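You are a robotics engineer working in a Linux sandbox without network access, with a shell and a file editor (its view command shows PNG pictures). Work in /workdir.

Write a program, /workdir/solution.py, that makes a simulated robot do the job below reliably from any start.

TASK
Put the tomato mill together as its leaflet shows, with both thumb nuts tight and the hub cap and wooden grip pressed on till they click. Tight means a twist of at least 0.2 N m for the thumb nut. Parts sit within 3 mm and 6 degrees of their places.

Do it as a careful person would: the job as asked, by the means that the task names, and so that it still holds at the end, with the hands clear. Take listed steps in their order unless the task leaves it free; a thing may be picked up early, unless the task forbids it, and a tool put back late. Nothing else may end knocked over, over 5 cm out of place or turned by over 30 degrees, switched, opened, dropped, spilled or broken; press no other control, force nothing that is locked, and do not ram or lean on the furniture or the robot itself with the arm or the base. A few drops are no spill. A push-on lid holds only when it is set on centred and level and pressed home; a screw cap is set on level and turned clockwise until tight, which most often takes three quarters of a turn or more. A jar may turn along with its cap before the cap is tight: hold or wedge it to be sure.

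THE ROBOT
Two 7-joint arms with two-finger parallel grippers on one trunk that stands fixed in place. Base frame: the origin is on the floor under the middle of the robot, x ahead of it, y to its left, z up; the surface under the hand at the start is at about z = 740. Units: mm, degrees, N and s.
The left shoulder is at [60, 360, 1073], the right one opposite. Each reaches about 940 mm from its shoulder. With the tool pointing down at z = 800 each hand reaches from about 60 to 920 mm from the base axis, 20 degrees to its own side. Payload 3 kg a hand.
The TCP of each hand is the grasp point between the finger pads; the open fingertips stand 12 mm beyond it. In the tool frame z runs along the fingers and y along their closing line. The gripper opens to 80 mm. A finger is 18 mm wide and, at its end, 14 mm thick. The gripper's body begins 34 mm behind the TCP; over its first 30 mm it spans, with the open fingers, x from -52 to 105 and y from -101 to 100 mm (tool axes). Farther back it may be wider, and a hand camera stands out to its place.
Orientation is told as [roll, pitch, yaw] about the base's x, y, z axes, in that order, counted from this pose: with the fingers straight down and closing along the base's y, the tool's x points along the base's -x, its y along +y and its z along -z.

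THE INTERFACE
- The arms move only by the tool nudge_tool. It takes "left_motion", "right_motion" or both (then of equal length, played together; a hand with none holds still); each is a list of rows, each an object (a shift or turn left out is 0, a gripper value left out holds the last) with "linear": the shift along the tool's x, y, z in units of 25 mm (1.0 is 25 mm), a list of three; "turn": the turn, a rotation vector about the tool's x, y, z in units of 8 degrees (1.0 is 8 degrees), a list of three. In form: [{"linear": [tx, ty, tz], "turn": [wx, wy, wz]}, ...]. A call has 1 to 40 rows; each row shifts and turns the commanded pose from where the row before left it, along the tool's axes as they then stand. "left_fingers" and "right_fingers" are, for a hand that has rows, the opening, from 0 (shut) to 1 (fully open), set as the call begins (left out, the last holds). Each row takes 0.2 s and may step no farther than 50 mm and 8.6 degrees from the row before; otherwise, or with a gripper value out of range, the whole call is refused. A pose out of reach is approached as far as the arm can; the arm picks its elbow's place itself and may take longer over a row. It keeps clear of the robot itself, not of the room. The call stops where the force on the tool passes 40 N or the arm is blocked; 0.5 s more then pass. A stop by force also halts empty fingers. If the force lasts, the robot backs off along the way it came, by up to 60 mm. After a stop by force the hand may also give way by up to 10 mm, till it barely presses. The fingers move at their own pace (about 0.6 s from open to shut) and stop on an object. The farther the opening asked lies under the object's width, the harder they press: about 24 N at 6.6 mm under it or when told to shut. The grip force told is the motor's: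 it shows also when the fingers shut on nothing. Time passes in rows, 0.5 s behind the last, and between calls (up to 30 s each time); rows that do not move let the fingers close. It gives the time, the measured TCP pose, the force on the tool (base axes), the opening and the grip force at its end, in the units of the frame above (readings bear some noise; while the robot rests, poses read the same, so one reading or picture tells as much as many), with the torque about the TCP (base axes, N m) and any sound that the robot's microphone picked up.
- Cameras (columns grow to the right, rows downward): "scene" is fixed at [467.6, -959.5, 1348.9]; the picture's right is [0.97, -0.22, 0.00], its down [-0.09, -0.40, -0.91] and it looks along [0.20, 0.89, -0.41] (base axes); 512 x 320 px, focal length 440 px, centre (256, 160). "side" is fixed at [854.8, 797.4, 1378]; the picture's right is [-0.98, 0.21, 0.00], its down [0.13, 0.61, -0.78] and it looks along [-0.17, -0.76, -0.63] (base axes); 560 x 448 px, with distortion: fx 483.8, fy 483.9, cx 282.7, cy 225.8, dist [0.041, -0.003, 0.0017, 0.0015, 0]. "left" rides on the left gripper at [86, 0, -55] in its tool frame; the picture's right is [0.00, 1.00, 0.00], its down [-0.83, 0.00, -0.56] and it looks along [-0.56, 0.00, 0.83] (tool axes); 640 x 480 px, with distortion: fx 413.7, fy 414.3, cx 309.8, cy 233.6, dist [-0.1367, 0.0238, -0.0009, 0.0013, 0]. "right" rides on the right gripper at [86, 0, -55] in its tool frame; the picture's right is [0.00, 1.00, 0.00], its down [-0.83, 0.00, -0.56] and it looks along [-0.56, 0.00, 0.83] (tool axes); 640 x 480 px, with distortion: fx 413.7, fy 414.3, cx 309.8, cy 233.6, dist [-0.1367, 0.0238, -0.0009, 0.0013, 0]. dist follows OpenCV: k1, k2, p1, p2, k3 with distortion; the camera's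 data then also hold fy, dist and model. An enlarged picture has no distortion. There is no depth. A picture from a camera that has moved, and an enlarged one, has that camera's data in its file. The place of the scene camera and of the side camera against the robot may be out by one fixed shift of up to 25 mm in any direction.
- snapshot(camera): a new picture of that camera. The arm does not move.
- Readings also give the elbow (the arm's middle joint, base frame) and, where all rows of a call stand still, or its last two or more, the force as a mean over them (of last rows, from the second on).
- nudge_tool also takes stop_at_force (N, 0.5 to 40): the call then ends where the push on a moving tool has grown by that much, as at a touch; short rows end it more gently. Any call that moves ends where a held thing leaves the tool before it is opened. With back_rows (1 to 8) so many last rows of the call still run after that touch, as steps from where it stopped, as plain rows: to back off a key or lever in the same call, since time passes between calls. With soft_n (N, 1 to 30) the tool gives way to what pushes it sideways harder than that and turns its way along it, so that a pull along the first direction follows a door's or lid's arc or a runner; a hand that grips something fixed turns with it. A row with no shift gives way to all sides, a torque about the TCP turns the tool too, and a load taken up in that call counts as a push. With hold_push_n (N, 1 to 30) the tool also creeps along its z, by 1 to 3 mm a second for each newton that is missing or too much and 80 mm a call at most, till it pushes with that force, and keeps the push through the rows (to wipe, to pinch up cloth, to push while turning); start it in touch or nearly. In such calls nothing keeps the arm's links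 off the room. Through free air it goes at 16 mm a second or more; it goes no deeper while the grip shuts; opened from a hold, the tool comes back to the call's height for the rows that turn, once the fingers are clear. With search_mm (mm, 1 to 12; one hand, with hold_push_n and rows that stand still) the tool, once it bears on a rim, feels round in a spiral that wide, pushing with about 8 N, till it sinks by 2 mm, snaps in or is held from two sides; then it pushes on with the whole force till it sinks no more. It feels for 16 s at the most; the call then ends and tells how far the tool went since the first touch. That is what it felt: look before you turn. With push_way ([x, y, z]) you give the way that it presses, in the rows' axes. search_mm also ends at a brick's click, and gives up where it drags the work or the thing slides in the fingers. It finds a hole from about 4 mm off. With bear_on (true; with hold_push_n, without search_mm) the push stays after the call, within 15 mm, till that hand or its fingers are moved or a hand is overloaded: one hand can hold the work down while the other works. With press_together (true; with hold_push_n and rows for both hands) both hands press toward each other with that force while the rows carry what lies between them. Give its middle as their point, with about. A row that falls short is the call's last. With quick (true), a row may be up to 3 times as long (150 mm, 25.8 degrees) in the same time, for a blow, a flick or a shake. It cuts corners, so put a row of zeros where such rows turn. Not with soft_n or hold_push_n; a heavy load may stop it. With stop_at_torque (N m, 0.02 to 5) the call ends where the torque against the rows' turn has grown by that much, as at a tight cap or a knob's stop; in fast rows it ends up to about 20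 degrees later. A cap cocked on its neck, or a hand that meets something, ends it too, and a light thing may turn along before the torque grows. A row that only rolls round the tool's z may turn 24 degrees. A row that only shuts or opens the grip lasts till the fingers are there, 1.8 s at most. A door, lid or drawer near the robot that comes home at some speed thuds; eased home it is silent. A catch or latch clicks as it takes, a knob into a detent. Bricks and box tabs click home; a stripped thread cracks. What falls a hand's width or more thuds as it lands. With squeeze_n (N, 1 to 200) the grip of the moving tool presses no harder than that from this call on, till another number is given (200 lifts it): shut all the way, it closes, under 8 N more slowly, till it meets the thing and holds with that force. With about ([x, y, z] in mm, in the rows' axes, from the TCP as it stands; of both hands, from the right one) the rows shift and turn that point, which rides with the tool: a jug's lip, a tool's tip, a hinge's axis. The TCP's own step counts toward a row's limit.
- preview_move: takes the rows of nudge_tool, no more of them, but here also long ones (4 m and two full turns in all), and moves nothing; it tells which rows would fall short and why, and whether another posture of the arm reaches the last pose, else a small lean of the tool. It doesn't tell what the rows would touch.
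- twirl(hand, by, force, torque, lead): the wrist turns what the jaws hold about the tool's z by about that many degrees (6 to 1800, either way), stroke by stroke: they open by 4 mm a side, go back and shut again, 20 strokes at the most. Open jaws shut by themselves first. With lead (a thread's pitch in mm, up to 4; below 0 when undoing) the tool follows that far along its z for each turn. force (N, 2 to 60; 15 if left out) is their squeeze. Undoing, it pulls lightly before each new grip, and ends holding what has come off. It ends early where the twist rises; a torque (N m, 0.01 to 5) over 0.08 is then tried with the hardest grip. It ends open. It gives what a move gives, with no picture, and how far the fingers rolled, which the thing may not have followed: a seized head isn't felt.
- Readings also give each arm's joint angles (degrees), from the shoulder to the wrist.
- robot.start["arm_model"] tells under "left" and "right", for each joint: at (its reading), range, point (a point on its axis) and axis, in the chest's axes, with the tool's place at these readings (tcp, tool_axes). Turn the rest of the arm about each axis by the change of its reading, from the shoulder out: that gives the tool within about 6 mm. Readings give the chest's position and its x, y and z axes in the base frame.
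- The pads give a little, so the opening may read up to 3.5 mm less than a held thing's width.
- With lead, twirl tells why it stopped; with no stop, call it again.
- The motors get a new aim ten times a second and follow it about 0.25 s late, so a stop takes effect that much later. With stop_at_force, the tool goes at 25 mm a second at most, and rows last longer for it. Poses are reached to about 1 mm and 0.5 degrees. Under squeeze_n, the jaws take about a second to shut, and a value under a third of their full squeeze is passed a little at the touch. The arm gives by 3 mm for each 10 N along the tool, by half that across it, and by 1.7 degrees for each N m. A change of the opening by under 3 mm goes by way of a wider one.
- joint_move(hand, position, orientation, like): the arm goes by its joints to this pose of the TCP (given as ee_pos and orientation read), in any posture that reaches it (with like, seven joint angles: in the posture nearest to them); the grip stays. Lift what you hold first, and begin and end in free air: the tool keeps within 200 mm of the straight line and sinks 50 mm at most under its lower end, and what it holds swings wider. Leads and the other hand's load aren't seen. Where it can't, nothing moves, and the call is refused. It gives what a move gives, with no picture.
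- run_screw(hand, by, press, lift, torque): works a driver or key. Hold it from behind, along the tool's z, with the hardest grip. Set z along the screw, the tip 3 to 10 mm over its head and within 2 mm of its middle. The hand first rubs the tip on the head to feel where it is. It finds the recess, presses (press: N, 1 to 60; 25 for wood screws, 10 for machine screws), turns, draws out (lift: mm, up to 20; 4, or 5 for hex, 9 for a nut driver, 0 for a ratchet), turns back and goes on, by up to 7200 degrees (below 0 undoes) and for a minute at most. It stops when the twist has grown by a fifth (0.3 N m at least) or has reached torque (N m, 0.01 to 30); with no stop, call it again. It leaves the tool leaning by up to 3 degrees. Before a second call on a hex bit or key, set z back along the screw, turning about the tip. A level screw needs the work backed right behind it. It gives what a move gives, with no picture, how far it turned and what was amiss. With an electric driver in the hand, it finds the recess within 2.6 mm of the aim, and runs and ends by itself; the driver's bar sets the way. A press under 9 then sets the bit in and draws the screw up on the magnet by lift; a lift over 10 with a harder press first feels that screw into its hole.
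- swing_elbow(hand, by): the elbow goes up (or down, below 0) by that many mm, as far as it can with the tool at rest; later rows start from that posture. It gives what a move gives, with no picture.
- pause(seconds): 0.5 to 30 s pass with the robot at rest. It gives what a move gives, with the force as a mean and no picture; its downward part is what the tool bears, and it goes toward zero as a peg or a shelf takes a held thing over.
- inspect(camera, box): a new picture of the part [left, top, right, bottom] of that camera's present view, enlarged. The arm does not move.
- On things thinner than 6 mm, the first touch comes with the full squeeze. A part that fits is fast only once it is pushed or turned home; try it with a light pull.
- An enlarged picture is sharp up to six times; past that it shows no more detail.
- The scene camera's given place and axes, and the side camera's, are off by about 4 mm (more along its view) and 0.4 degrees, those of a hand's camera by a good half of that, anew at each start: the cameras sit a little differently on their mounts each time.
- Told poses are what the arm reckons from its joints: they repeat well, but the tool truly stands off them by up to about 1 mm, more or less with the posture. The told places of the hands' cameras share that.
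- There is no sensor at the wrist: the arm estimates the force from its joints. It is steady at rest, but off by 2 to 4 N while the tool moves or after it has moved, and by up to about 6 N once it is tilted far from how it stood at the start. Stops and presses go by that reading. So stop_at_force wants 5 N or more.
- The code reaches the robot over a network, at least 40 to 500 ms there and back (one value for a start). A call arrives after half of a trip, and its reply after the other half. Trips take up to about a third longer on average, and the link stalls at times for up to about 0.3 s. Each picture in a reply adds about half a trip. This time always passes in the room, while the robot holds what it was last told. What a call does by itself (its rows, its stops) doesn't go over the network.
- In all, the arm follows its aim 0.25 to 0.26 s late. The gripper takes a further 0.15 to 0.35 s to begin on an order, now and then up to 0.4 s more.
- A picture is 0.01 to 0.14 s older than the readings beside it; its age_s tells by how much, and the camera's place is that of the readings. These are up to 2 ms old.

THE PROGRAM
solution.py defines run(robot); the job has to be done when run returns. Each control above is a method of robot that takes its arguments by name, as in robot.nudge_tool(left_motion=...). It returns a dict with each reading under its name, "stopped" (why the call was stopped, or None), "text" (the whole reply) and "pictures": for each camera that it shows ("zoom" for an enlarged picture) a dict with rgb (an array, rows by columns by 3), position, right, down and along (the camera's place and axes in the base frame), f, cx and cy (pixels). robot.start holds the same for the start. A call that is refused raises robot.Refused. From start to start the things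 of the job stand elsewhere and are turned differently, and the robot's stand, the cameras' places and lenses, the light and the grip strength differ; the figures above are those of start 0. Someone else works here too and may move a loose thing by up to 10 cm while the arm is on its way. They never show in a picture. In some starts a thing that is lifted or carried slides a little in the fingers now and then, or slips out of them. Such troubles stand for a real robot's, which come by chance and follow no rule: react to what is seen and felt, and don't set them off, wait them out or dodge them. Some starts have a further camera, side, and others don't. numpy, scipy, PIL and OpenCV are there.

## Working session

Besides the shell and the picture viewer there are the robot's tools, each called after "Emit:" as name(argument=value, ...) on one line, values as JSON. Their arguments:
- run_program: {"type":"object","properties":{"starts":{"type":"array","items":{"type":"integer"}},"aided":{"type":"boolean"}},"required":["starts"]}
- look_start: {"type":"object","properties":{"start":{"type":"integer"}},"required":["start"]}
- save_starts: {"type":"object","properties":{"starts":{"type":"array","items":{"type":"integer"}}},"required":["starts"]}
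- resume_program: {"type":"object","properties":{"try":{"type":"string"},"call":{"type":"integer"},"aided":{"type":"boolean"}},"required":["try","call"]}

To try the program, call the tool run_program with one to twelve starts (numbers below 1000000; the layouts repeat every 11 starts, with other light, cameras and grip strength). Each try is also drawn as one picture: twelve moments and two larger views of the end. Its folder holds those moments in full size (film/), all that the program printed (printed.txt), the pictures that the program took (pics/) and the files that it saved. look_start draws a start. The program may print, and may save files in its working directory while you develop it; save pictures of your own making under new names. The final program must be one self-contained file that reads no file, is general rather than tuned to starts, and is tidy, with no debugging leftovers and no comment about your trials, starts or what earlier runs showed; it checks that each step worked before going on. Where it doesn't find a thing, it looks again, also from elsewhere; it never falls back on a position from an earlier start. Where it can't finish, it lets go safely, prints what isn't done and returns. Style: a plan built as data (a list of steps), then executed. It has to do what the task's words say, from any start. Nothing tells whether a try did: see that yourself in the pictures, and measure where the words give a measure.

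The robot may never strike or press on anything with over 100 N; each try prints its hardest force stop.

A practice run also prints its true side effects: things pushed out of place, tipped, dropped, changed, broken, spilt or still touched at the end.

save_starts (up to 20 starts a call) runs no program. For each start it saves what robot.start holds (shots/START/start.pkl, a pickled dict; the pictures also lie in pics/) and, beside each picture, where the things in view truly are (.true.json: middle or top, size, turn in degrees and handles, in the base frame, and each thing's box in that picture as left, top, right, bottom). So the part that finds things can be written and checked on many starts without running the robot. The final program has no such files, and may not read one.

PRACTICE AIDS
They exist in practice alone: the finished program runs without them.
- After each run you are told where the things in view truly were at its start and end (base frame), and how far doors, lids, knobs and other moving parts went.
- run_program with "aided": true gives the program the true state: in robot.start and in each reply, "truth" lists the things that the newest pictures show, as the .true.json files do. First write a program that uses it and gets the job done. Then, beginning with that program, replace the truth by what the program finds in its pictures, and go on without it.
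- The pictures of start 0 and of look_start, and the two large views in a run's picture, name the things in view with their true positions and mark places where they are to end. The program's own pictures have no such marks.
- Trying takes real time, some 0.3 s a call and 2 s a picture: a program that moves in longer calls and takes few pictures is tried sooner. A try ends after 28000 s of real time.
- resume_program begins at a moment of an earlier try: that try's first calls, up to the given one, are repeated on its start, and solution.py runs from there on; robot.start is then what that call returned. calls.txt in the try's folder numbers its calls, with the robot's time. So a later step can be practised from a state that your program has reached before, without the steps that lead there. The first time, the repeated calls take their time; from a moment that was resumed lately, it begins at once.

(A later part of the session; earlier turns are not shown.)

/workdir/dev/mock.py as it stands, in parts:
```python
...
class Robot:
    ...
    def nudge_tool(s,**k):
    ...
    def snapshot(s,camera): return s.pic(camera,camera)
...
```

```bash
cd /workdir; cat runs/031_start29/printed.txt | cut -c1-200
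```

```text
time_s: 776.2
left_ee_pos: [767.0, 44.1, 918.0]
left_orientation: [0.0, 0.4, -100.5]
left_force: [-0.1, 1.6, 1.8]
left_mean force: [-0.35, 1.48, 1.75]
left_torque: [-0.1, -0.06, -0.42]
left_width: 40.6
left_gripper_force: 0.1
left_joint angles: [16.0, 53.4, 13.9, 60.2, -12.4, 67.8, -71.4]
left_elbow: [343.9, 258.1, 1197.0]
right_ee_pos: [460.5, -340.0, 1103.1]
right_orientation: [0.2, -0.2, 0.2]
right_force: [2.0, -0.1, -2.8]
right_mean force: [2.07, -0.04, -2.84]
right_torque: [-0.1, 0.16, 0.05]
right_width: 80.1
right_gripper_force: 0.0
right_joint angles: [54.7, -39.6, -44.2, 140.0, -27.7, 72.4, 26.5]
right_elbow: [17.0, -520.0, 1354.0]
chest position: [0.1, -0.1, 1072.9]
chest axes: [[1.0, 0.0, 0.0], [0.0, 1.0, 0.0], [0.0, 0.0, 1.0]]
fingers rolled: 770.0
strokes: 7
   TRUTH {'mill stand': ([761.0, 122.0, 828.0], -85.0), 'thumb nut': ([767.0, 44.0, 909.0], -26.0)}
to20 pos [767.1  44.1 918.2] yaw 20.0 F [0.9, 1.7, 1.1] T [-0.26, 0.04, -0.28] w 40.6 g 0.0 t 780.5 
--- free
free pos [767.   44.  918.2] yaw 15.8 F [0.5, 1.9, 0.5] T [-0.25, -0.08, -0.29] w 40.6 g 0.0 t 781.4 
free pos [766.9  43.8 918.2] yaw 11.9 F [0.5, 2.0, 0.9] T [-0.21, 0.08, -0.37] w 40.6 g 0.0 t 782.3 
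free pos [766.9  43.9 918.1] yaw 8.1 F [0.1, 2.2, 0.8] T [-0.13, 0.08, -0.31] w 40.6 g 0.1 t 783.1 
free pos [766.6  43.7 918.4] yaw 4.0 F [0.2, 2.1, 0.2] T [-0.18, -0.08, -0.28] w 40.6 g 0.1 t 784.0 
free pos [766.7  43.8 918.4] yaw -0.1 F [0.6, 1.6, 0.7] T [-0.14, -0.03, -0.33] w 40.6 g 0.0 t 784.9 
free pos [766.8  44.1 918.3] yaw -3.9 F [0.4, 1.8, 1.4] T [-0.16, -0.08, -0.23] w 40.6 g 0.1 t 785.8 
pause pos [766.7  43.9 918.3] yaw -3.9 F [0.3, 1.9, 1.2] T [-0.22, -0.11, -0.26] w 40.6 g 0.1 t 787.4 
to20 pos [767.3  44.4 918.8] yaw 20.2 F [-0.7, 2.1, 0.0] T [-0.23, -0.09, -0.19] w 40.6 g 0.0 t 788.7 
fing pos [767.2  44.4 918.5] yaw 20.0 F [-1.0, 2.4, 0.2] T [-0.31, -0.08, -0.27] w 40.6 g 0.1 t 789.9 
free stop 0.05 pos [766.9  44.5 918.2] yaw -43.9 F [1.4, 2.4, 0.8] T [-0.23, 0.04, -0.31] w 40.6 g 0.1 t 793.8 
to20 pos [767.2  44.6 918.5] yaw 19.9 F [1.3, 2.4, 1.2] T [-0.19, 0.13, -0.27] w 40.6 g 0.2 t 796.0 
fing pos [767.2  44.5 918.3] yaw 19.6 F [1.3, 2.4, 1.5] T [-0.16, 0.1, -0.27] w 40.6 g 0.0 t 797.3 
free stop 0.10 pos [767.1  44.6 918.2] yaw -44.1 F [0.2, 0.5, 0.7] T [0.09, -0.09, -0.31] w 40.6 g 0.1 t 801.2 
to20 pos [766.8  44.2 917.8] yaw 20.1 F [1.1, 2.4, 1.3] T [-0.27, 0.16, -0.23] w 40.6 g 0.1 t 803.7 
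fing pos [766.8  44.4 918.4] yaw 19.9 F [1.1, 2.2, 1.2] T [-0.24, 0.15, -0.33] w 40.6 g 0.0 t 804.9 
free stop 0.15 pos [766.7  44.  917.9] yaw -44.0 F [-0.2, 2.6, 1.7] T [-0.29, -0.09, -0.41] w 40.6 g 0.0 t 808.8 
to20 pos [766.9  43.8 918.1] yaw 19.9 F [1.2, 2.7, 0.7] T [0.01, 0.12, -0.35] w 40.6 g 0.1 t 811.3 
fing pos [766.9  43.8 918.1] yaw 19.9 F [1.4, 2.7, 0.9] T [-0.06, 0.07, -0.4] w 40.6 g 0.2 t 812.5 
free stop 0.20 pos [766.8  44.  918.5] yaw -44.3 F [-0.1, 1.5, 0.3] T [-0.03, -0.06, -0.37] w 40.6 g 0.2 t 816.4 
--- gripped
to20 pos [766.7  43.6 918.2] yaw 20.5 F [0.1, 2.2, 2.5] T [-0.13, 0.02, -0.46] w 40.6 g 0.1 t 818.9 
pause pos [767.   43.9 918.1] yaw 20.3 F [0.1, 1.9, 2.3] T [-0.05, 0.02, -0.42] w 40.6 g 0.1 t 820.5 
fing pos [767.1  43.8 918.1] yaw 20.2 F [-0.2, 2.2, 2.7] T [-0.32, -0.04, -0.36] w 25.8 g 21.2 t 822.0 
pause pos [767.1  43.8 918.1] yaw 20.2 F [-1.3, 2.1, 3.4] T [-0.23, 0.08, -0.23] w 25.8 g 20.8 t 823.6 
grip pos [767.1  43.8 918.1] yaw 19.5 F [0.4, 1.5, 1.9] T [-0.21, 0.04, -0.13] w 25.8 g 21.4 t 824.5 
grip pos [767.2  43.8 918.1] yaw 18.8 F [-0.3, 2.0, 2.5] T [-0.18, 0.14, -0.17] w 25.8 g 21.5 t 825.4 
grip pos [767.3  43.9 918. ] yaw 17.6 F [0.3, 1.6, 2.2] T [-0.07, 0.14, -0.11] w 25.8 g 21.1 t 826.3 
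grip pos [767.4  43.9 918. ] yaw 16.5 F [0.5, 2.1, 2.3] T [-0.16, 0.06, -0.08] w 25.8 g 21.5 t 827.1 
grip pos [767.4  43.9 918. ] yaw 15.6 F [0.1, 2.6, 2.7] T [-0.33, -0.05, 0.03] w 25.8 g 21.1 t 828.0 
grip pos [767.4  43.9 918. ] yaw 14.7 F [0.6, 2.1, 2.6] T [-0.39, -0.13, -0.04] w 25.8 g 21.0 t 828.9 
grip pos [767.3  43.9 918. ] yaw 10.5 F [0.2, 2.0, 2.1] T [-0.1, -0.09, -0.28] w 26.0 g 20.7 t 829.8 
grip pos [767.4  44.  918.3] yaw 6.4 F [-0.3, 1.6, 2.3] T [-0.21, -0.04, -0.14] w 26.3 g 21.2 t 830.6 
grip pos [767.   43.8 918.1] yaw 2.2 F [-0.6, 0.9, 1.8] T [-0.34, -0.12, -0.26] w 26.3 g 21.1 t 831.6 
grip pos [766.8  43.9 918.1] yaw -1.6 F [-0.4, 1.7, 2.5] T [-0.33, -0.11, -0.15] w 26.3 g 20.6 t 832.5 
grip pos [766.9  43.9 918. ] yaw -5.6 F [0.6, 1.0, 1.6] T [-0.27, 0.01, -0.27] w 26.0 g 20.9 t 833.3 
pause pos [766.9  43.9 918. ] yaw -5.7 F [0.6, 1.8, 1.8] T [-0.19, 0.02, -0.4] w 26.0 g 20.5 t 835.0 
fing pos [766.8  43.9 918. ] yaw -5.7 F [-0.2, 1.6, 1.7] T [-0.3, 0.01, -0.26] w 40.9 g 0.1 t 836.6 
pause pos [766.8  43.9 918. ] yaw -5.7 F [-0.3, 1.5, 1.7] T [-0.23, -0.02, -0.26] w 40.9 g 0.0 t 838.3 
   TRUTH {'mill stand': ([761.0, 122.0, 828.0], -85.0), 'thumb nut': ([767.0, 44.0, 909.0], -27.0)}
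to20 pos [767.1  44.3 918.1] yaw 19.8 F [-0.8, 1.9, 0.2] T [-0.26, -0.16, -0.25] w 40.9 g 0.1 t 840.3 
pause pos [767.1  44.3 918.2] yaw 19.7 F [-1.0, 1.5, 0.2] T [-0.21, -0.14, -0.27] w 40.9 g 0.1 t 841.9 
fing pos [767.2  43.9 918.1] yaw 19.6 F [1.1, -0.5, 0.1] T [-0.12, -0.11, -0.34] w 25.8 g 20.7 t 843.6 
pause pos [767.2  43.9 918.1] yaw 19.6 F [-1.8, 0.6, 1.3] T [-0.07, 0.07, -0.24] w 25.8 g 20.6 t 845.2 
grip pos [767.2  43.9 918.1] yaw 19.4 F [-1.6, 1.1, 1.1] T [-0.06, -0.01, -0.09] w 25.8 g 21.2 t 846.1 
grip pos [767.4  44.  918.1] yaw 18.3 F [-0.7, 1.1, 0.7] T [-0.09, -0.19, -0.1] w 25.8 g 20.9 t 847.0 
grip pos [767.5  44.  918.2] yaw 17.3 F [-0.9, 1.5, 0.7] T [-0.05, -0.15, -0.12] w 25.8 g 20.9 t 847.9 
grip pos [767.5  44.  918.2] yaw 16.4 F [-1.2, 1.7, 0.9] T [-0.13, -0.11, 0.03] w 25.8 g 20.7 t 848.7 
grip pos [767.5  44.  918.2] yaw 15.5 F [-2.1, 2.6, 1.3] T [-0.21, -0.12, 0.05] w 25.8 g 21.4 t 849.6 
grip pos [767.5  43.8 918.3] yaw 14.3 F [0.5, 1.6, 0.6] T [-0.22, -0.15, -0.07] w 25.8 g 20.9 t 850.5 
grip pos [767.5  43.8 918.3] yaw 10.4 F [-1.3, 2.7, 0.9] T [-0.42, -0.16, -0.13] w 26.0 g 21.0 t 851.3 
grip pos [767.2  43.7 918.4] yaw 6.0 F [0.6, 0.3, 0.8] T [-0.05, -0.03, -0.33] w 26.3 g 21.2 t 852.2 
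grip pos [767.1  43.7 918.4] yaw 2.0 F [1.2, 0.4, 1.6] T [-0.45, -0.1, -0.14] w 26.3 g 20.9 t 853.1 
grip pos [766.9  43.7 918.2] yaw -1.8 F [-0.1, 1.4, 1.3] T [-0.3, -0.04, -0.16] w 26.3 g 21.1 t 854.0 
grip pos [767.   43.8 918.2] yaw -6.2 F [0.5, 1.0, 1.2] T [0.03, 0.09, -0.21] w 26.0 g 21.2 t 854.9 
pause pos [767.   43.7 918.2] yaw -6.4 F [-0.3, 2.7, 2.3] T [-0.07, 0.15, -0.23] w 26.0 g 21.1 t 856.5 
fing pos [767.   43.7 918.2] yaw -6.4 F [0.2, 1.6, 1.0] T [-0.01, 0.06, -0.22] w 40.9 g 0.0 t 858.2 
pause pos [767.   43.7 918.2] yaw -6.4 F [0.2, 1.4, 1.0] T [0.02, 0.07, -0.26] w 40.9 g 0.0 t 860.0 
   TRUTH {'mill stand': ([761.0, 122.0, 828.0], -85.0), 'thumb nut': ([767.0, 44.0, 909.0], -27.0)}
to20 pos [767.1  43.8 918.3] yaw 20.4 F [1.0, 2.3, 1.2] T [-0.34, 0.02, -0.34] w 40.9 g 0.0 t 861.9 
fing pos [767.   43.7 918.3] yaw 20.3 F [1.6, 2.0, 1.2] T [-0.5, -0.16, -0.45] w 25.8 g 21.0 t 863.6 
grip stop 0.10 pos [767.   43.8 918.4] yaw -43.3 F [0.8, 1.6, 1.7] T [-0.12, -0.12, -0.22] w 25.8 g 21.0 t 867.9 
fing pos [767.   43.7 918.4] yaw -43.9 F [1.0, 1.1, 1.4] T [-0.1, -0.02, -0.36] w 40.6 g 0.2 t 869.5 
to20 pos [766.6  44.7 917.7] yaw 20.5 F [0.8, 0.9, 0.7] T [-0.07, -0.03, -0.24] w 40.6 g 0.0 t 871.8 
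fing pos [766.8  43.8 918. ] yaw 20.2 F [1.9, -1.0, 1.2] T [-0.09, 0.03, -0.22] w 25.8 g 21.0 t 873.3 
grip stop 0.15 pos [766.4  44.  917.9] yaw -43.7 F [-4.0, 2.0, 1.2] T [-0.44, -0.08, -0.17] w 25.8 g 21.0 t 877.2 
fing pos [766.7  44.3 918.1] yaw -43.7 F [-0.2, 2.7, 0.6] T [-0.22, 0.0, -0.26] w 40.6 g 0.1 t 878.9 
to20 pos [766.9  44.3 918.2] yaw 19.8 F [0.9, 1.6, 0.4] T [-0.14, -0.05, -0.39] w 40.6 g 0.1 t 881.3 
fing pos [767.   43.9 918.4] yaw 19.6 F [1.0, 0.5, 0.7] T [-0.2, -0.08, -0.45] w 25.8 g 20.9 t 883.1 
grip stop 0.20 pos [766.9  43.5 918.4] yaw -44.0 F [3.2, -2.3, 0.7] T [-0.43, 0.0, -0.12] w 25.8 g 20.8 t 887.0 
fing pos [766.9  43.4 918.4] yaw -44.0 F [-0.2, 2.0, 0.8] T [-0.34, -0.11, -0.23] w 40.6 g 0.1 t 889.1 
to20 pos [766.9  44.  917.8] yaw 20.1 F [-0.9, 1.1, 0.7] T [-0.21, -0.17, -0.38] w 40.6 g 0.1 t 891.6 
fing pos [766.9  43.8 917.9] yaw 19.8 F [-2.0, 1.4, 2.1] T [-0.27, -0.06, -0.26] w 25.8 g 20.8 t 893.2 
grip stop 0.25 pos [766.3  44.  917.9] yaw -44.0 F [0.2, -1.9, 2.0] T [0.09, 0.06, -0.37] w 25.8 g 20.9 t 897.1 
fing pos [767.3  44.3 918.1] yaw -44.0 F [0.2, 0.8, 2.1] T [0.07, 0.07, -0.43] w 40.6 g 0.1 t 898.8 
   TRUTH {'mill stand': ([761.0, 121.0, 828.0], -85.0), 'thumb nut': ([767.0, 44.0, 909.0], -29.0)}
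```

```bash
cd /workdir; cat > solution.py <<'E'
import numpy as np
def run(robot):
    last={'r':robot.start}
    def show(tag,r,p=True):
        last['r']=r
        if p: print(tag,'yaw',r['left_orientation'][2],'Tz',r['left_torque'][2],'w',r['left_width'],'t',r['time_s'],(r['stopped'] or '')[:60])
    def turn(tag,deg,n,still=0,p=True,**k):
        rows=[{'turn':[0,0,deg/8/n]}]*n+[{}]*still
        show(tag,robot.nudge_tool(left_motion=rows,**k),p)
    def yaw_to(y):
        d=last['r']['left_orientation'][2]-y
        turn('to%d'%y,d,int(abs(d)/8)+1,p=False)
    def fing(o): show('fing',robot.nudge_tool(left_motion=[{}]*3,left_fingers=o),False)
    def truth():
        r2=robot.snapshot(camera='left')
        print('   TRUTH',{t['name']:(t['centre'],t['yaw']) for t in r2.get('truth',[]) if t['name'] in('mill stand','thumb nut') and t['centre'][2]>800})
    def tz(n=4):
        return np.mean([robot.nudge_tool(left_motion=[{}])['left_torque'][2] for _ in range(n)])
    yaw_to(20); truth()
    turn('free slow .2',20,40,stop_at_torque=0.2)
    for step,th,y in ((0.5,0.2,20),(1,0.2,25),(0.5,0.25,30),(1,0.25,20),(0.5,0.3,25),(0.25,0.3,20),(0.5,0.2,27),(2,0.2,20)):
        yaw_to(y); fing(0); turn('grip from %d step %.2f stop %.2f'%(y,step,th),step*40 if step<2 else 40,40 if step<2 else 20,stop_at_torque=th); fing(0.51)
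    truth()
    print('loosen')
    yaw_to(-30); fing(0); turn('undo slow',-20,40); truth(); turn('undo',-40,20); fing(0.51); truth()
    for i in range(5):
        yaw_to(20); fing(0); turn('redo stop .2',20,40,stop_at_torque=0.2); fing(0.51); truth()
    for i in range(2):
        yaw_to(20); fing(0); turn('redo full',20,40); fing(0.51); truth()
E
```

```text
(no output)
```

Emit:
resume_program(try="030_start29", call=368, aided=true)

```text
start 29: the program ran to its end; ended at 1008 s after 78 calls; force stops 0; side effects: none; picture: runs/032_start29/film.png
truly, at the start (base frame, mm): mill stand middle [826.0, 114.0, 828.0], turned -84.0 degrees; catch cup middle [662.0, 305.0, 766.0], turned -108.0 degrees; mill bowl middle [846.0, 342.0, 765.0], turned -97.0 degrees; sieve disc middle [884.0, -65.0, 750.0], turned -84.0 degrees; paddle spindle middle [764.0, -82.0, 791.0], turned -106.0 degrees; steel spring middle [783.0, -172.0, 760.0], turned -76.0 degrees; bridge bar middle [693.0, 101.0, 746.0], turned -84.0 degrees; spacer sleeve middle [621.0, 206.0, 751.0], turned -126.0 degrees; spacer sleeve middle [617.0, 140.0, 751.0], turned -59.0 degrees; crank arm middle [685.0, -42.0, 754.0], turned -95.0 degrees; thumb nut middle [622.0, 63.0, 747.0], turned 7.0 degrees; thumb nut middle [616.0, 7.0, 747.0], turned -4.0 degrees; hub cap middle [634.0, -83.0, 747.0], turned -55.0 degrees; wooden grip middle [851.0, -160.0, 758.0], turned -73.0 degrees; drying rod middle [810.0, -222.0, 758.0], turned -90.0 degrees; drying rod middle [810.0, -249.0, 758.0], turned -90.0 degrees
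truly, at the end (base frame, mm): mill stand middle [761.0, 121.0, 828.0], turned -86.0 degrees; catch cup middle [761.0, 121.0, 784.0], turned -122.0 degrees; mill bowl middle [761.0, 122.0, 843.0], turned -86.0 degrees; sieve disc middle [761.0, 121.0, 831.0], turned -166.0 degrees; paddle spindle middle [765.0, 121.0, 875.0], turned 151.0 degrees; steel spring middle [760.0, 122.0, 868.0], turned -86.0 degrees; bridge bar middle [761.0, 122.0, 896.0], turned -86.0 degrees; spacer sleeve middle [755.0, 200.0, 879.0], turned -121.0 degrees; spacer sleeve middle [766.0, 44.0, 879.0], turned -55.0 degrees; crank arm middle [591.0, 59.0, 754.0], turned -74.0 degrees; thumb nut middle [622.0, 63.0, 747.0], turned 7.0 degrees; thumb nut middle [767.0, 44.0, 909.0], turned -33.0 degrees; hub cap middle [634.0, -83.0, 747.0], turned -55.0 degrees; wooden grip middle [851.0, -160.0, 758.0], turned -73.0 degrees; drying rod middle [810.0, -222.0, 758.0], turned -90.0 degrees; drying rod middle [810.0, -249.0, 758.0], turned -90.0 degrees
   TRUTH {'mill stand': ([761.0, 122.0, 828.0], -85.0), 'thumb nut': ([767.0, 44.0, 909.0], -26.0)}
free slow .2 yaw 0.0 Tz -0.3 w 40.6 t 789.0 
grip from 20 step 0.50 stop 0.20 yaw 0.0 Tz -0.28 w 26.3 t 801.2 
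grip from 25 step 1.00 stop 0.20 yaw -14.3 Tz -0.07 w 25.8 t 814.6 
grip from 30 step 0.50 stop 0.25 yaw 10.1 Tz 0.0 w 26.0 t 828.9 
grip from 20 step 1.00 stop 0.25 yaw -19.7 Tz -0.28 w 25.8 t 842.4 
grip from 25 step 0.50 stop 0.30 yaw 5.7 Tz -0.09 w 26.3 t 856.4 
grip from 20 step 0.25 stop 0.30 yaw 10.3 Tz -0.03 w 25.8 t 869.6 
grip from 27 step 0.50 stop 0.20 yaw 7.6 Tz -0.2 w 26.0 t 883.6 
grip from 20 step 2.00 stop 0.20 yaw -19.4 Tz -0.09 w 25.8 t 893.0 
   TRUTH {'mill stand': ([761.0, 121.0, 828.0], -86.0), 'thumb nut': ([767.0, 44.0, 909.0], -31.0)}
loosen
undo slow yaw -10.3 Tz -0.61 w 26.0 t 906.2 
   TRUTH {'mill stand': ([761.0, 121.0, 828.0], -85.0), 'thumb nut': ([767.0, 44.0, 909.0], -30.0)}
undo yaw 29.7 Tz -0.51 w 26.3 t 911.1 
   TRUTH {'mill stand': ([761.0, 121.0, 828.0], -85.0), 'thumb nut': ([767.0, 44.0, 909.0], -29.0)}
redo stop .2 yaw 0.0 Tz -0.3 w 26.3 t 924.5 
   TRUTH {'mill stand': ([761.0, 121.0, 828.0], -86.0), 'thumb nut': ([767.0, 44.0, 909.0], -30.0)}
redo stop .2 yaw 0.1 Tz -0.16 w 26.3 t 938.2 
   TRUTH {'mill stand': ([761.0, 121.0, 828.0], -86.0), 'thumb nut': ([767.0, 44.0, 909.0], -31.0)}
redo stop .2 yaw 0.3 Tz -0.07 w 26.3 t 952.1 
   TRUTH {'mill stand': ([761.0, 121.0, 828.0], -86.0), 'thumb nut': ([767.0, 44.0, 909.0], -31.0)}
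redo stop .2 yaw 0.4 Tz -0.31 w 26.3 t 965.7 
   TRUTH {'mill stand': ([761.0, 121.0, 828.0], -86.0), 'thumb nut': ([767.0, 44.0, 909.0], -32.0)}
redo stop .2 yaw 0.2 Tz -0.32 w 26.3 t 979.2 
   TRUTH {'mill stand': ([761.0, 121.0, 828.0], -86.0), 'thumb nut': ([767.0, 44.0, 909.0], -32.0)}
redo full yaw 0.0 Tz -0.31 w 26.3 t 992.7 
   TRUTH {'mill stand': ([761.0, 121.0, 828.0], -86.0), 'thumb nut': ([767.0, 44.0, 909.0], -33.0)}
redo full yaw 0.1 Tz -0.21 w 26.3 t 1006.1 
   TRUTH {'mill stand': ([761.0, 121.0, 828.0], -86.0), 'thumb nut': ([767.0, 44.0, 909.0], -33.0)}
```

```bash
cd /workdir; cat runs/032_start29/printed.txt | cut -c1-200; cat src/g_bench.py
```

```text
   TRUTH {'mill stand': ([761.0, 122.0, 828.0], -85.0), 'thumb nut': ([767.0, 44.0, 909.0], -26.0)}
free slow .2 yaw 0.0 Tz -0.3 w 40.6 t 789.0 
grip from 20 step 0.50 stop 0.20 yaw 0.0 Tz -0.28 w 26.3 t 801.2 
grip from 25 step 1.00 stop 0.20 yaw -14.3 Tz -0.07 w 25.8 t 814.6 
grip from 30 step 0.50 stop 0.25 yaw 10.1 Tz 0.0 w 26.0 t 828.9 
grip from 20 step 1.00 stop 0.25 yaw -19.7 Tz -0.28 w 25.8 t 842.4 
grip from 25 step 0.50 stop 0.30 yaw 5.7 Tz -0.09 w 26.3 t 856.4 
grip from 20 step 0.25 stop 0.30 yaw 10.3 Tz -0.03 w 25.8 t 869.6 
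grip from 27 step 0.50 stop 0.20 yaw 7.6 Tz -0.2 w 26.0 t 883.6 
grip from 20 step 2.00 stop 0.20 yaw -19.4 Tz -0.09 w 25.8 t 893.0 
   TRUTH {'mill stand': ([761.0, 121.0, 828.0], -86.0), 'thumb nut': ([767.0, 44.0, 909.0], -31.0)}
loosen
undo slow yaw -10.3 Tz -0.61 w 26.0 t 906.2 
   TRUTH {'mill stand': ([761.0, 121.0, 828.0], -85.0), 'thumb nut': ([767.0, 44.0, 909.0], -30.0)}
undo yaw 29.7 Tz -0.51 w 26.3 t 911.1 
   TRUTH {'mill stand': ([761.0, 121.0, 828.0], -85.0), 'thumb nut': ([767.0, 44.0, 909.0], -29.0)}
redo stop .2 yaw 0.0 Tz -0.3 w 26.3 t 924.5 
   TRUTH {'mill stand': ([761.0, 121.0, 828.0], -86.0), 'thumb nut': ([767.0, 44.0, 909.0], -30.0)}
redo stop .2 yaw 0.1 Tz -0.16 w 26.3 t 938.2 
   TRUTH {'mill stand': ([761.0, 121.0, 828.0], -86.0), 'thumb nut': ([767.0, 44.0, 909.0], -31.0)}
redo stop .2 yaw 0.3 Tz -0.07 w 26.3 t 952.1 
   TRUTH {'mill stand': ([761.0, 121.0, 828.0], -86.0), 'thumb nut': ([767.0, 44.0, 909.0], -31.0)}
redo stop .2 yaw 0.4 Tz -0.31 w 26.3 t 965.7 
   TRUTH {'mill stand': ([761.0, 121.0, 828.0], -86.0), 'thumb nut': ([767.0, 44.0, 909.0], -32.0)}
redo stop .2 yaw 0.2 Tz -0.32 w 26.3 t 979.2 
   TRUTH {'mill stand': ([761.0, 121.0, 828.0], -86.0), 'thumb nut': ([767.0, 44.0, 909.0], -32.0)}
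redo full yaw 0.0 Tz -0.31 w 26.3 t 992.7 
   TRUTH {'mill stand': ([761.0, 121.0, 828.0], -86.0), 'thumb nut': ([767.0, 44.0, 909.0], -33.0)}
redo full yaw 0.1 Tz -0.21 w 26.3 t 1006.1 
   TRUTH {'mill stand': ([761.0, 121.0, 828.0], -86.0), 'thumb nut': ([767.0, 44.0, 909.0], -33.0)}


# ---------------------------------------------------------------- what is known of the table

AREA = (480, -400), (990, 520)      # the part of the table that the hands may get to
NOTHING = np.zeros((0, 3))
PLATE = TABLE + 18      # the top of the stand's plate
Sighting = namedtuple("Sighting", "merit score fit")


def patches_within(mask, region, least):
    """The connected patches of the mask that have at least so many cells within the region."""
    patches, count = ndimage.label(mask)
    return mask & (np.bincount(patches[region], minlength=count + 1)[patches] >= least)


class Bench:
    """The parts, the bare table top and whatever else lies on it."""

    def __init__(self):
        self.parts = [Part(kind) for kind in KINDS for _ in range(2 if kind in ("nut", "sleeve") else 1)]
        self.stand = self.parts[0]
        self.stand.fitted = True
        self.mill = pose(turn=(0, 0, -90))      # the stand's last known pose, its x to the robot's right
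        self.slide = np.zeros(3)                # how far it is still to be slid
        self.clutter, self.table, self.inland, self.mapped = NOTHING, None, None, False

    def known(self, but=()):
        return [part for part in self.parts if part.pose is not None and part not in but
                and not (part.fitted and self.stand.pose is None)]

    def loose(self, but=()):
        return [part for part in self.known(but) if not part.fitted]

    def missing(self):
        return [part for part in self.parts if part.pose is None]

    def fitted(self, kind):
        return next(part for part in self.parts if part.fitted and part.kind == kind)

    def bodies(self, but=()):
        return [(part.shape, part.pose) for part in self.known(but)]

    def mill_bodies(self):
        return self.bodies(self.loose())

    def mill_points(self):
        return np.vstack([NOTHING] + [part.points() for part in self.known(self.loose())])

    def relief(self, but=(), extra=NOTHING):
        return Relief(np.vstack([self.clutter, extra] + [part.points() for part in self.known(but)]))

    def foreseen(self, part):
        """The bulk of the mill as it will stand when this part's turn comes."""
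        T = nudged(self.mill, self.slide)
        bowl = [] if part.kind in ("cup", "bowl") else [apply(raised(T, 78), SHAPES["bowl"].cloud)]
        return np.vstack([self.stand.points(T)] + bowl)

    def put(self, part, T):
        """Note a part's pose; what is fitted to the stand goes along with it."""
        if part is self.stand:
            yaw = heading(self.mill[:3, 0])
            T = pose((*T[:2, 3], TABLE), (0, 0, yaw + wrap(heading(T[:3, 0]) - yaw, 180)))
            for other in self.parts[1:]:
                if other.fitted:
                    other.pose = T @ inverse(self.mill) @ other.pose
            self.mill = T
        part.pose = T

    def refit(self, part, views, T=None, free=False):
        """Fit a part that lies still, or the mill as a whole, near a pose; with free, its height and tilt too."""
        T = part.pose if T is None else T
        level = abs(T[2, 2]) > 0.999 and not free
        tilt, spin = (0.05, 5 if part.period else 0) if level else (1.5, 5)
        spread = (3, 3, 3, 5, 5, 5) if free else (3, 3, 0.4, tilt, tilt, spin)
        riders = [other for other in self.parts if part.fitted and other.fitted and other is not part]
        bodies = [(part.shape, T)] + [(other.shape, T @ inverse(self.mill) @ other.pose) for other in riders]
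        result = fit(bodies, views, spread, self.bodies([part] + riders))
        return result._replace(pose=slid_to(T, result.pose)) if level else result

    def recheck(self, views, near=np.inf):
        """See whether things so near a camera are still where they were; returns those that are gone."""
        gone = []
        for part in self.loose() + [self.stand] * (self.stand.pose is not None):
            if any(view.within(view.project(part.middle()), 25) and flat(part.middle() - view.tool[:3, 3]) < near
                   for view in views):
                result = self.refit(part, views)
                if result.shown > 0.45 and result.quality < 0.3:
                    gone.append(part)
                elif result.shown > 0.3 and result.good and flat((result.pose - part.pose)[:3, 3]) > 3:
                    self.put(part, result.pose)
        for part in gone:
            part.pose = None
        return gone

    def doubt(self, part, sweep, rest):
        """For each cell, how unlikely it is that the part lies there so."""
        cells = Relief.cells(sweep.places())
        foreign = self.mapped or rest[2, 2] < 0.99      # till all parts are found, an upright one may pass for clutter
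        doubt = 0.3 * foreign * (Relief(self.clutter).widened(22)[cells] > TABLE) + 0.05 * part.perched(rest)
        if self.table is not None:
            doubt += np.interp(self.inland[cells], (10, 50), (0.3, 0))        # edges and leaflets mimic parts
            doubt[self.table[cells] < 16] = 2
        for other in self.known():
            top = PLATE if other is self.stand else other.points()[:, 2].max()
            if top > part.shape.bottom(rest) + 1 or other.kind == part.kind:
                doubt[sweep.cover(other.points())] = 2
        return doubt

    def sightings(self, part, sweeps, rests):
        """Fits of the part, lying in one of these rests, wherever the views suggest it: the likeliest first."""
        large = part.shape.radius > 70
        sweep, found = sweeps[large], []
        for rest, period in rests:
            for score, T in sweep.guesses(part.shape, rest, period, self.doubt(part, sweep, rest), 3 if large else 6):
                result = self.refit(part, sweep.views, T)
                vain = sum(flat(place - apply(T, part.shape.middle)) < 15 for place in part.decoys)
                if result.shown > 0.2:
                    found.append(Sighting(0.6 * result.quality + 0.6 * score - 0.3 * vain, score, result))
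        return sorted(found, key=lambda sighting: -sighting.merit)

    def turned_best(self, part, views, T, angles=(0,)):
        """The best fit at these turns about the vertical; a bowl's faint ears are looked for all round."""
        angles = range(0, 180, 7) if part.kind == "bowl" else angles
        return best_fit(self.refit(part, views, nudged(T, turn=angle * Z)) for angle in angles)

    def either_way(self, part, views, result):
        """The fit of a part that may stand on either end: it is upside down if its hole or boss shows on top."""
        if part.rests[-1, 2] > -0.999 or abs(result.pose[2, 2]) < 0.99:
            return result
        other = self.refit(part, views, part.turned_over(result.pose))
        right, wrong = sorted((result, other), key=lambda way: -way.pose[2, 2])
        hole = fit([(part.shape, wrong.pose)], views, (0.5, 0.5, 0.3, 0, 0, 0), self.bodies([part]), (1.5, 1),
                   near=around(wrong.pose, 0, 8.5))
        return wrong if hole.edges > 0.58 and wrong.quality > right.quality - 0.15 else right

    def search_about(self, part, views, T):
        """The best fit near the pose T of the part lying any way, be it on the table or on something low.

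        The likeliest ones are also tried flat on the table, farther along the line of sight.
        """
        middle, reach = apply(T, part.shape.middle)[:2], part.shape.radius + 45
        sweep = Sweep(views, middle - reach, middle + reach, 3 if part.shape.radius > 70 else 1.5)
        astray = 2 * (np.linalg.norm(sweep.places() - middle, axis=-1) > 35)
        results = [self.refit(part, views, part.resting(T))]
        rests = [(*rest, floor > TABLE) for floor in (TABLE, TABLE + 12, PLATE) for rest in part.rest_poses(floor)]
        for rest, period, free in rests + [(*rest, True) for rest in part.leaning_poses()]:
            doubt = astray + self.doubt(part, sweep, part.resting(rest, PLATE))
            for _, guess in sweep.guesses(part.shape, rest, period, doubt, 2):
                result = self.refit(part, views, guess, free)
                results.append(result._replace(edges=result.edges - 0.05 * free))
        for result in sorted(results, key=lambda result: -result.quality)[:4]:
            seen, T = apply(result.pose, part.shape.middle), part.fallen(result.pose)
            sight, lying = seen - views[0].eye, apply(T, part.shape.middle)
            results.append(self.refit(part, views, nudged(T, seen - lying + sight * (lying - seen)[2] / sight[2])))
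        return best_fit(results)

    def search(self, sweeps):
        """Note the missing parts that plainly stand upright on the table."""
        for part in self.missing():
            for _, score, result in self.sightings(part, sweeps, part.rest_poses()[:1]):
                if part.pose is None and result.quality > 0.42 and result.shown > 0.3 and score > 0.5:
                    self.put(part, self.turned_best(part, sweeps[0].views, result.pose).pose)

    def read_table(self, views):
        """Map the bare table top, and take what is neither table nor part for something to keep off."""
        sweep = Sweep(views, *AREA, 3)
        plain, odd = np.zeros((2, *sweep.shape))
        for view, spots, shown in sweep.warps(9):
            unexplained = np.ones(view.free.shape, np.uint8)
            for part in self.known():
                outline = view.project(part.points(), keep=True)
                cv2.fillConvexPoly(unexplained, cv2.convexHull(np.round(outline).astype(np.int32)), 0)
            shown = shown * cv2.remap(cv2.erode(unexplained, None, iterations=5), spots, None, cv2.INTER_NEAREST)
            colours = view.sample(spots)
            level = np.log((colours.mean(-1) + 6) / (view.grey.mean() + 6))
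            rough = cv2.morphologyEx(level, cv2.MORPH_GRADIENT, np.ones((3, 3), np.uint8))
            bare = (view.tone(colours, "steel") > 0.4) & (level > -0.7) & (level < 0.45) & (rough < 0.25)
            plain, odd = plain + shown * bare, odd + shown * ~bare
        places = sweep.places()
        points = np.vstack([part.points() for part in self.known()])[:, :2]
        among = Relief.inland(points)[Relief.cells(places)] > 0
        table = patches_within(ndimage.binary_opening(plain > odd, iterations=2), among, 30)
        corners = np.array(list(itertools.product(*zip(points.min(0) - (70, 160), points.max(0) + (25, 10)))))
        self.table, self.mapped = Relief.inland(places[table]), not self.missing()
        self.inland = np.minimum(self.table, Relief.inland(corners))
        things = ndimage.binary_opening((odd >= plain) & (odd > 0), np.ones((3, 3)))
        things = patches_within(things, self.inland[Relief.cells(places)] > 25, 100)
        things = ndimage.binary_closing(things, iterations=3)
        heights = np.where(ndimage.binary_erosion(things, iterations=3), 27, 12)       # a rim may be mere shadow
        self.clutter = np.c_[places[things], TABLE + heights[things]]
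```

```bash
cd /workdir; cat dev/ed.py; sed -n 1,110p src/c_vision.py; grep -n "idles\|def lose" -A0 src/*.py; grep -n "def lose" -A8 src/f_parts.py; grep -n "torque\|twirl" dev/mock*.py | head -20; cat dev/mk.sh
```

```text
def sub(path,a,b,n=1):
    path='/workdir/src/'+path; s=open(path).read(); assert s.count(a)==n or (n==0 and a in s),(path,a,s.count(a))
    open(path,'w').write(s.replace(a,b))
def between(path,a,b,new):
    path='/workdir/src/'+path; s=open(path).read(); i=s.index(a); j=s.index(b,i+1) if b else len(s)
    open(path,'w').write(s[:i]+new+s[j:])


# ---------------------------------------------------------------- pictures

TABLE = 740.0
CAMERA = pose((86, 0, -55)) @ pose(turn=(0, -34.2, 0)) @ pose(turn=(0, 0, 90))   # in the tool frame
# Colours as log(red / green) and log(blue / green) against the table's grey, and how far they may stray.
TONES = {"red": (1.25, -0.05, 0.55), "brass": (0.25, -1.2, 0.5), "wood": (0.33, -0.5, 0.2),
         "steel": (0, 0, 0.16), "wire": (0, 0, 0.16), "white": (0.03, -0.05, 0.12), "black": (0, 0, 0.35)}


def finger_bodies(tool, opening):
    return [(FINGER, tool @ pose(turn=(0, 0, angle)) @ pose((0, opening / 2, 0))) for angle in (0, 180)]


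def in_sight(points, eye, bodies):
    """Which of the points none of the bodies hides from the eye."""
    seen = np.ones(len(points), bool)
    rays = unit(points - eye)
    for shape, T in bodies:
        arm = apply(T, shape.middle) - eye
        doubtful = seen & (arm @ arm - (rays @ arm) ** 2 < shape.radius ** 2)
        if doubtful.any():
            back = inverse(T)
            seen[doubtful] = ~shape.hides(apply(back, points[doubtful]), apply(back, eye))
    return seen


class View:
    """A picture of a hand's camera, with the hand's pose and opening when it was taken."""

    def __init__(self, picture, hand, tool, opening, mount=CAMERA, grey=None):
        self.image = np.asarray(picture["rgb"], np.float32)
        self.focal = np.array([picture["f"], picture.get("fy") or picture["f"]], float)
        self.centre = np.array([picture["cx"], picture["cy"]], float) - 0.5
        self.lens = np.zeros(5) if picture.get("dist") is None else np.array(picture["dist"], float)
        self.size = np.array(self.image.shape[1::-1])
        self.hand, self.tool, self.opening, self.grey, self.blockers = hand, tool, opening, grey, []
        self.smooth = cv2.GaussianBlur(self.image, (0, 0), max(0.7, self.focal[0] / 1500))
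        self.mount_at(mount)

    def mount_at(self, mount):
        self.camera = self.tool @ mount
        self.shift(np.eye(4))
        self.fingers = finger_bodies(self.tool, self.opening)
        self.free = np.ones(self.image.shape[:2], np.uint8)
        for shape, T in self.fingers:
            for solid in shape.solids:
                spots = self.project(apply(T, solid.edges(4)[:, 0]), keep=True)
                cv2.fillConvexPoly(self.free, cv2.convexHull(np.round(spots).astype(np.int32)), 0)

    def shift(self, move):
        self.camera = move @ self.camera
        self.eye, self.back = self.camera[:3, 3], inverse(self.camera)

    def project(self, points, keep=False):
        """Pixels of points; those behind the camera or far off its view are sent out of the picture."""
        p = apply(self.back, points)
        depth = np.maximum(p[..., 2], 1)
        x, y = p[..., 0] / depth, p[..., 1] / depth
        k1, k2, p1, p2, _ = self.lens
        r2 = np.minimum(x * x + y * y, 1.7)
        gain = 1 + k1 * r2 + k2 * r2 * r2
        spots = np.stack([x * gain + 2 * p1 * x * y + p2 * (r2 + 2 * x * x),
                          y * gain + p1 * (r2 + 2 * y * y) + 2 * p2 * x * y], -1) * self.focal + self.centre
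        return spots if keep else np.where((p[..., 2] > 20)[..., None], spots, -1000)

    def within(self, spots, border=3):
        return ((spots >= border) & (spots < self.size - 1 - border)).all(-1)

    def sample(self, spots, image=None):
        shape = spots.shape[:-1]
        grid = spots.reshape(len(spots), -1, 2).astype(np.float32)
        out = cv2.remap(self.smooth if image is None else image, grid, None, cv2.INTER_LINEAR,
                        borderMode=cv2.BORDER_REPLICATE)
        return out.reshape(shape + out.shape[2:])

    def sees(self, points, bodies):
        """Which of the points lie in the picture and aren't hidden by the fingers or the bodies."""
        seen = self.within(self.project(points))
        seen[seen] = in_sight(points[seen], self.eye, self.fingers + self.blockers + bodies)
        return seen

    def tone(self, colours, tone):
        """How well colours of this picture go with the named tone, from 0 to 1."""
        red, blue, spread = TONES[tone]
        c = np.log((colours + 6) / (self.grey + 6))
        off_red, off_blue = c[..., 0] - c[..., 1] - red, c[..., 2] - c[..., 1] - blue
        match = np.exp(-(off_red ** 2 + off_blue ** 2) / (2 * spread ** 2))
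        if tone == "black":
            match = match * np.clip((-0.25 - c[..., 1]) / 0.35, 0, 1)
        if tone == "white":
            match = match * np.clip((c[..., 1] + 0.35) / 0.35, 0, 1)
        return match


# ---------------------------------------------------------------- fitting a model to pictures

REACH = 14      # samples on either side of an edge


class Fit(namedtuple("Fit", "pose edges colour shown")):
    """A fitted pose, with the shares of its edges that were found, of its colours that match and of it that shows."""

    @property
    def quality(self):
        return self.edges * min(1.0, self.colour / 0.3)

    @property
    def good(self):
src/f_parts.py:104:        self.idles = False      # it was turned on its post in vain, and has to be set on anew
--
src/f_parts.py:113:    def lose(self, T):
--
src/i_job.py:219:        part.clicked = part.idles = False
--
src/i_job.py:647:        if (part := self.lying_on(step, step.drop)) and not part.idles:
--
src/i_job.py:659:        part.idles = not self.run_down(self.seat(step)[:3, 3], part.pose[2, 3])
--
src/i_job.py:661:        if part.idles:
113:    def lose(self, T):
114-        """Note that the part isn't in the pose T, where it was thought to be."""
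115-        self.pose = None
116-        self.decoys.append(apply(T, self.shape.middle))
117-
118-    def resting(self, turned, floor=TABLE):
119-        """The pose raised or lowered till the part just touches the floor."""
120-        return raised(turned, floor - self.shape.bottom(turned))
121-
46:            r[h+'_ee_pos']=np.round(s.T[h][:3,3],1).tolist(); r[h+'_orientation']=np.round(Rotation.from_matrix((s.T[h]@inverse(DOWN))[:3,:3]).as_euler('xyz',degrees=True),1).tolist(); r[h+'_width']=s.w[h]; r[h+'_force']=[0,0,0]; r[h+'_torque']=[0,0,0]
113:        if 'stop_at_torque' in k: stopped='the torque grew'
135:    def twirl(s,hand,by,force,torque,lead=0):
export OMP_NUM_THREADS=1 OPENBLAS_NUM_THREADS=1
cd /workdir; opt=$1; shift
echo "$@" | tr ' ' '\n' | xargs -P2 -I{} sh -c "timeout 500 python3 dev/mock.py {} v $opt > mk/{}.txt 2>&1"
for i in "$@"; do echo "== $i: moves $(grep -c set_down mk/$i.txt): $(grep -B1 set_down mk/$i.txt | grep pick | sed "s/.*\['\(.*\)', '\(.\).*'\].*/\1-\2/" | tr '\n' ' ')"; grep -v '^ *[0-9]' mk/$i.txt | uniq | cut -c1-150 | grep -v "put together\|slipped out" | head -12; done
```

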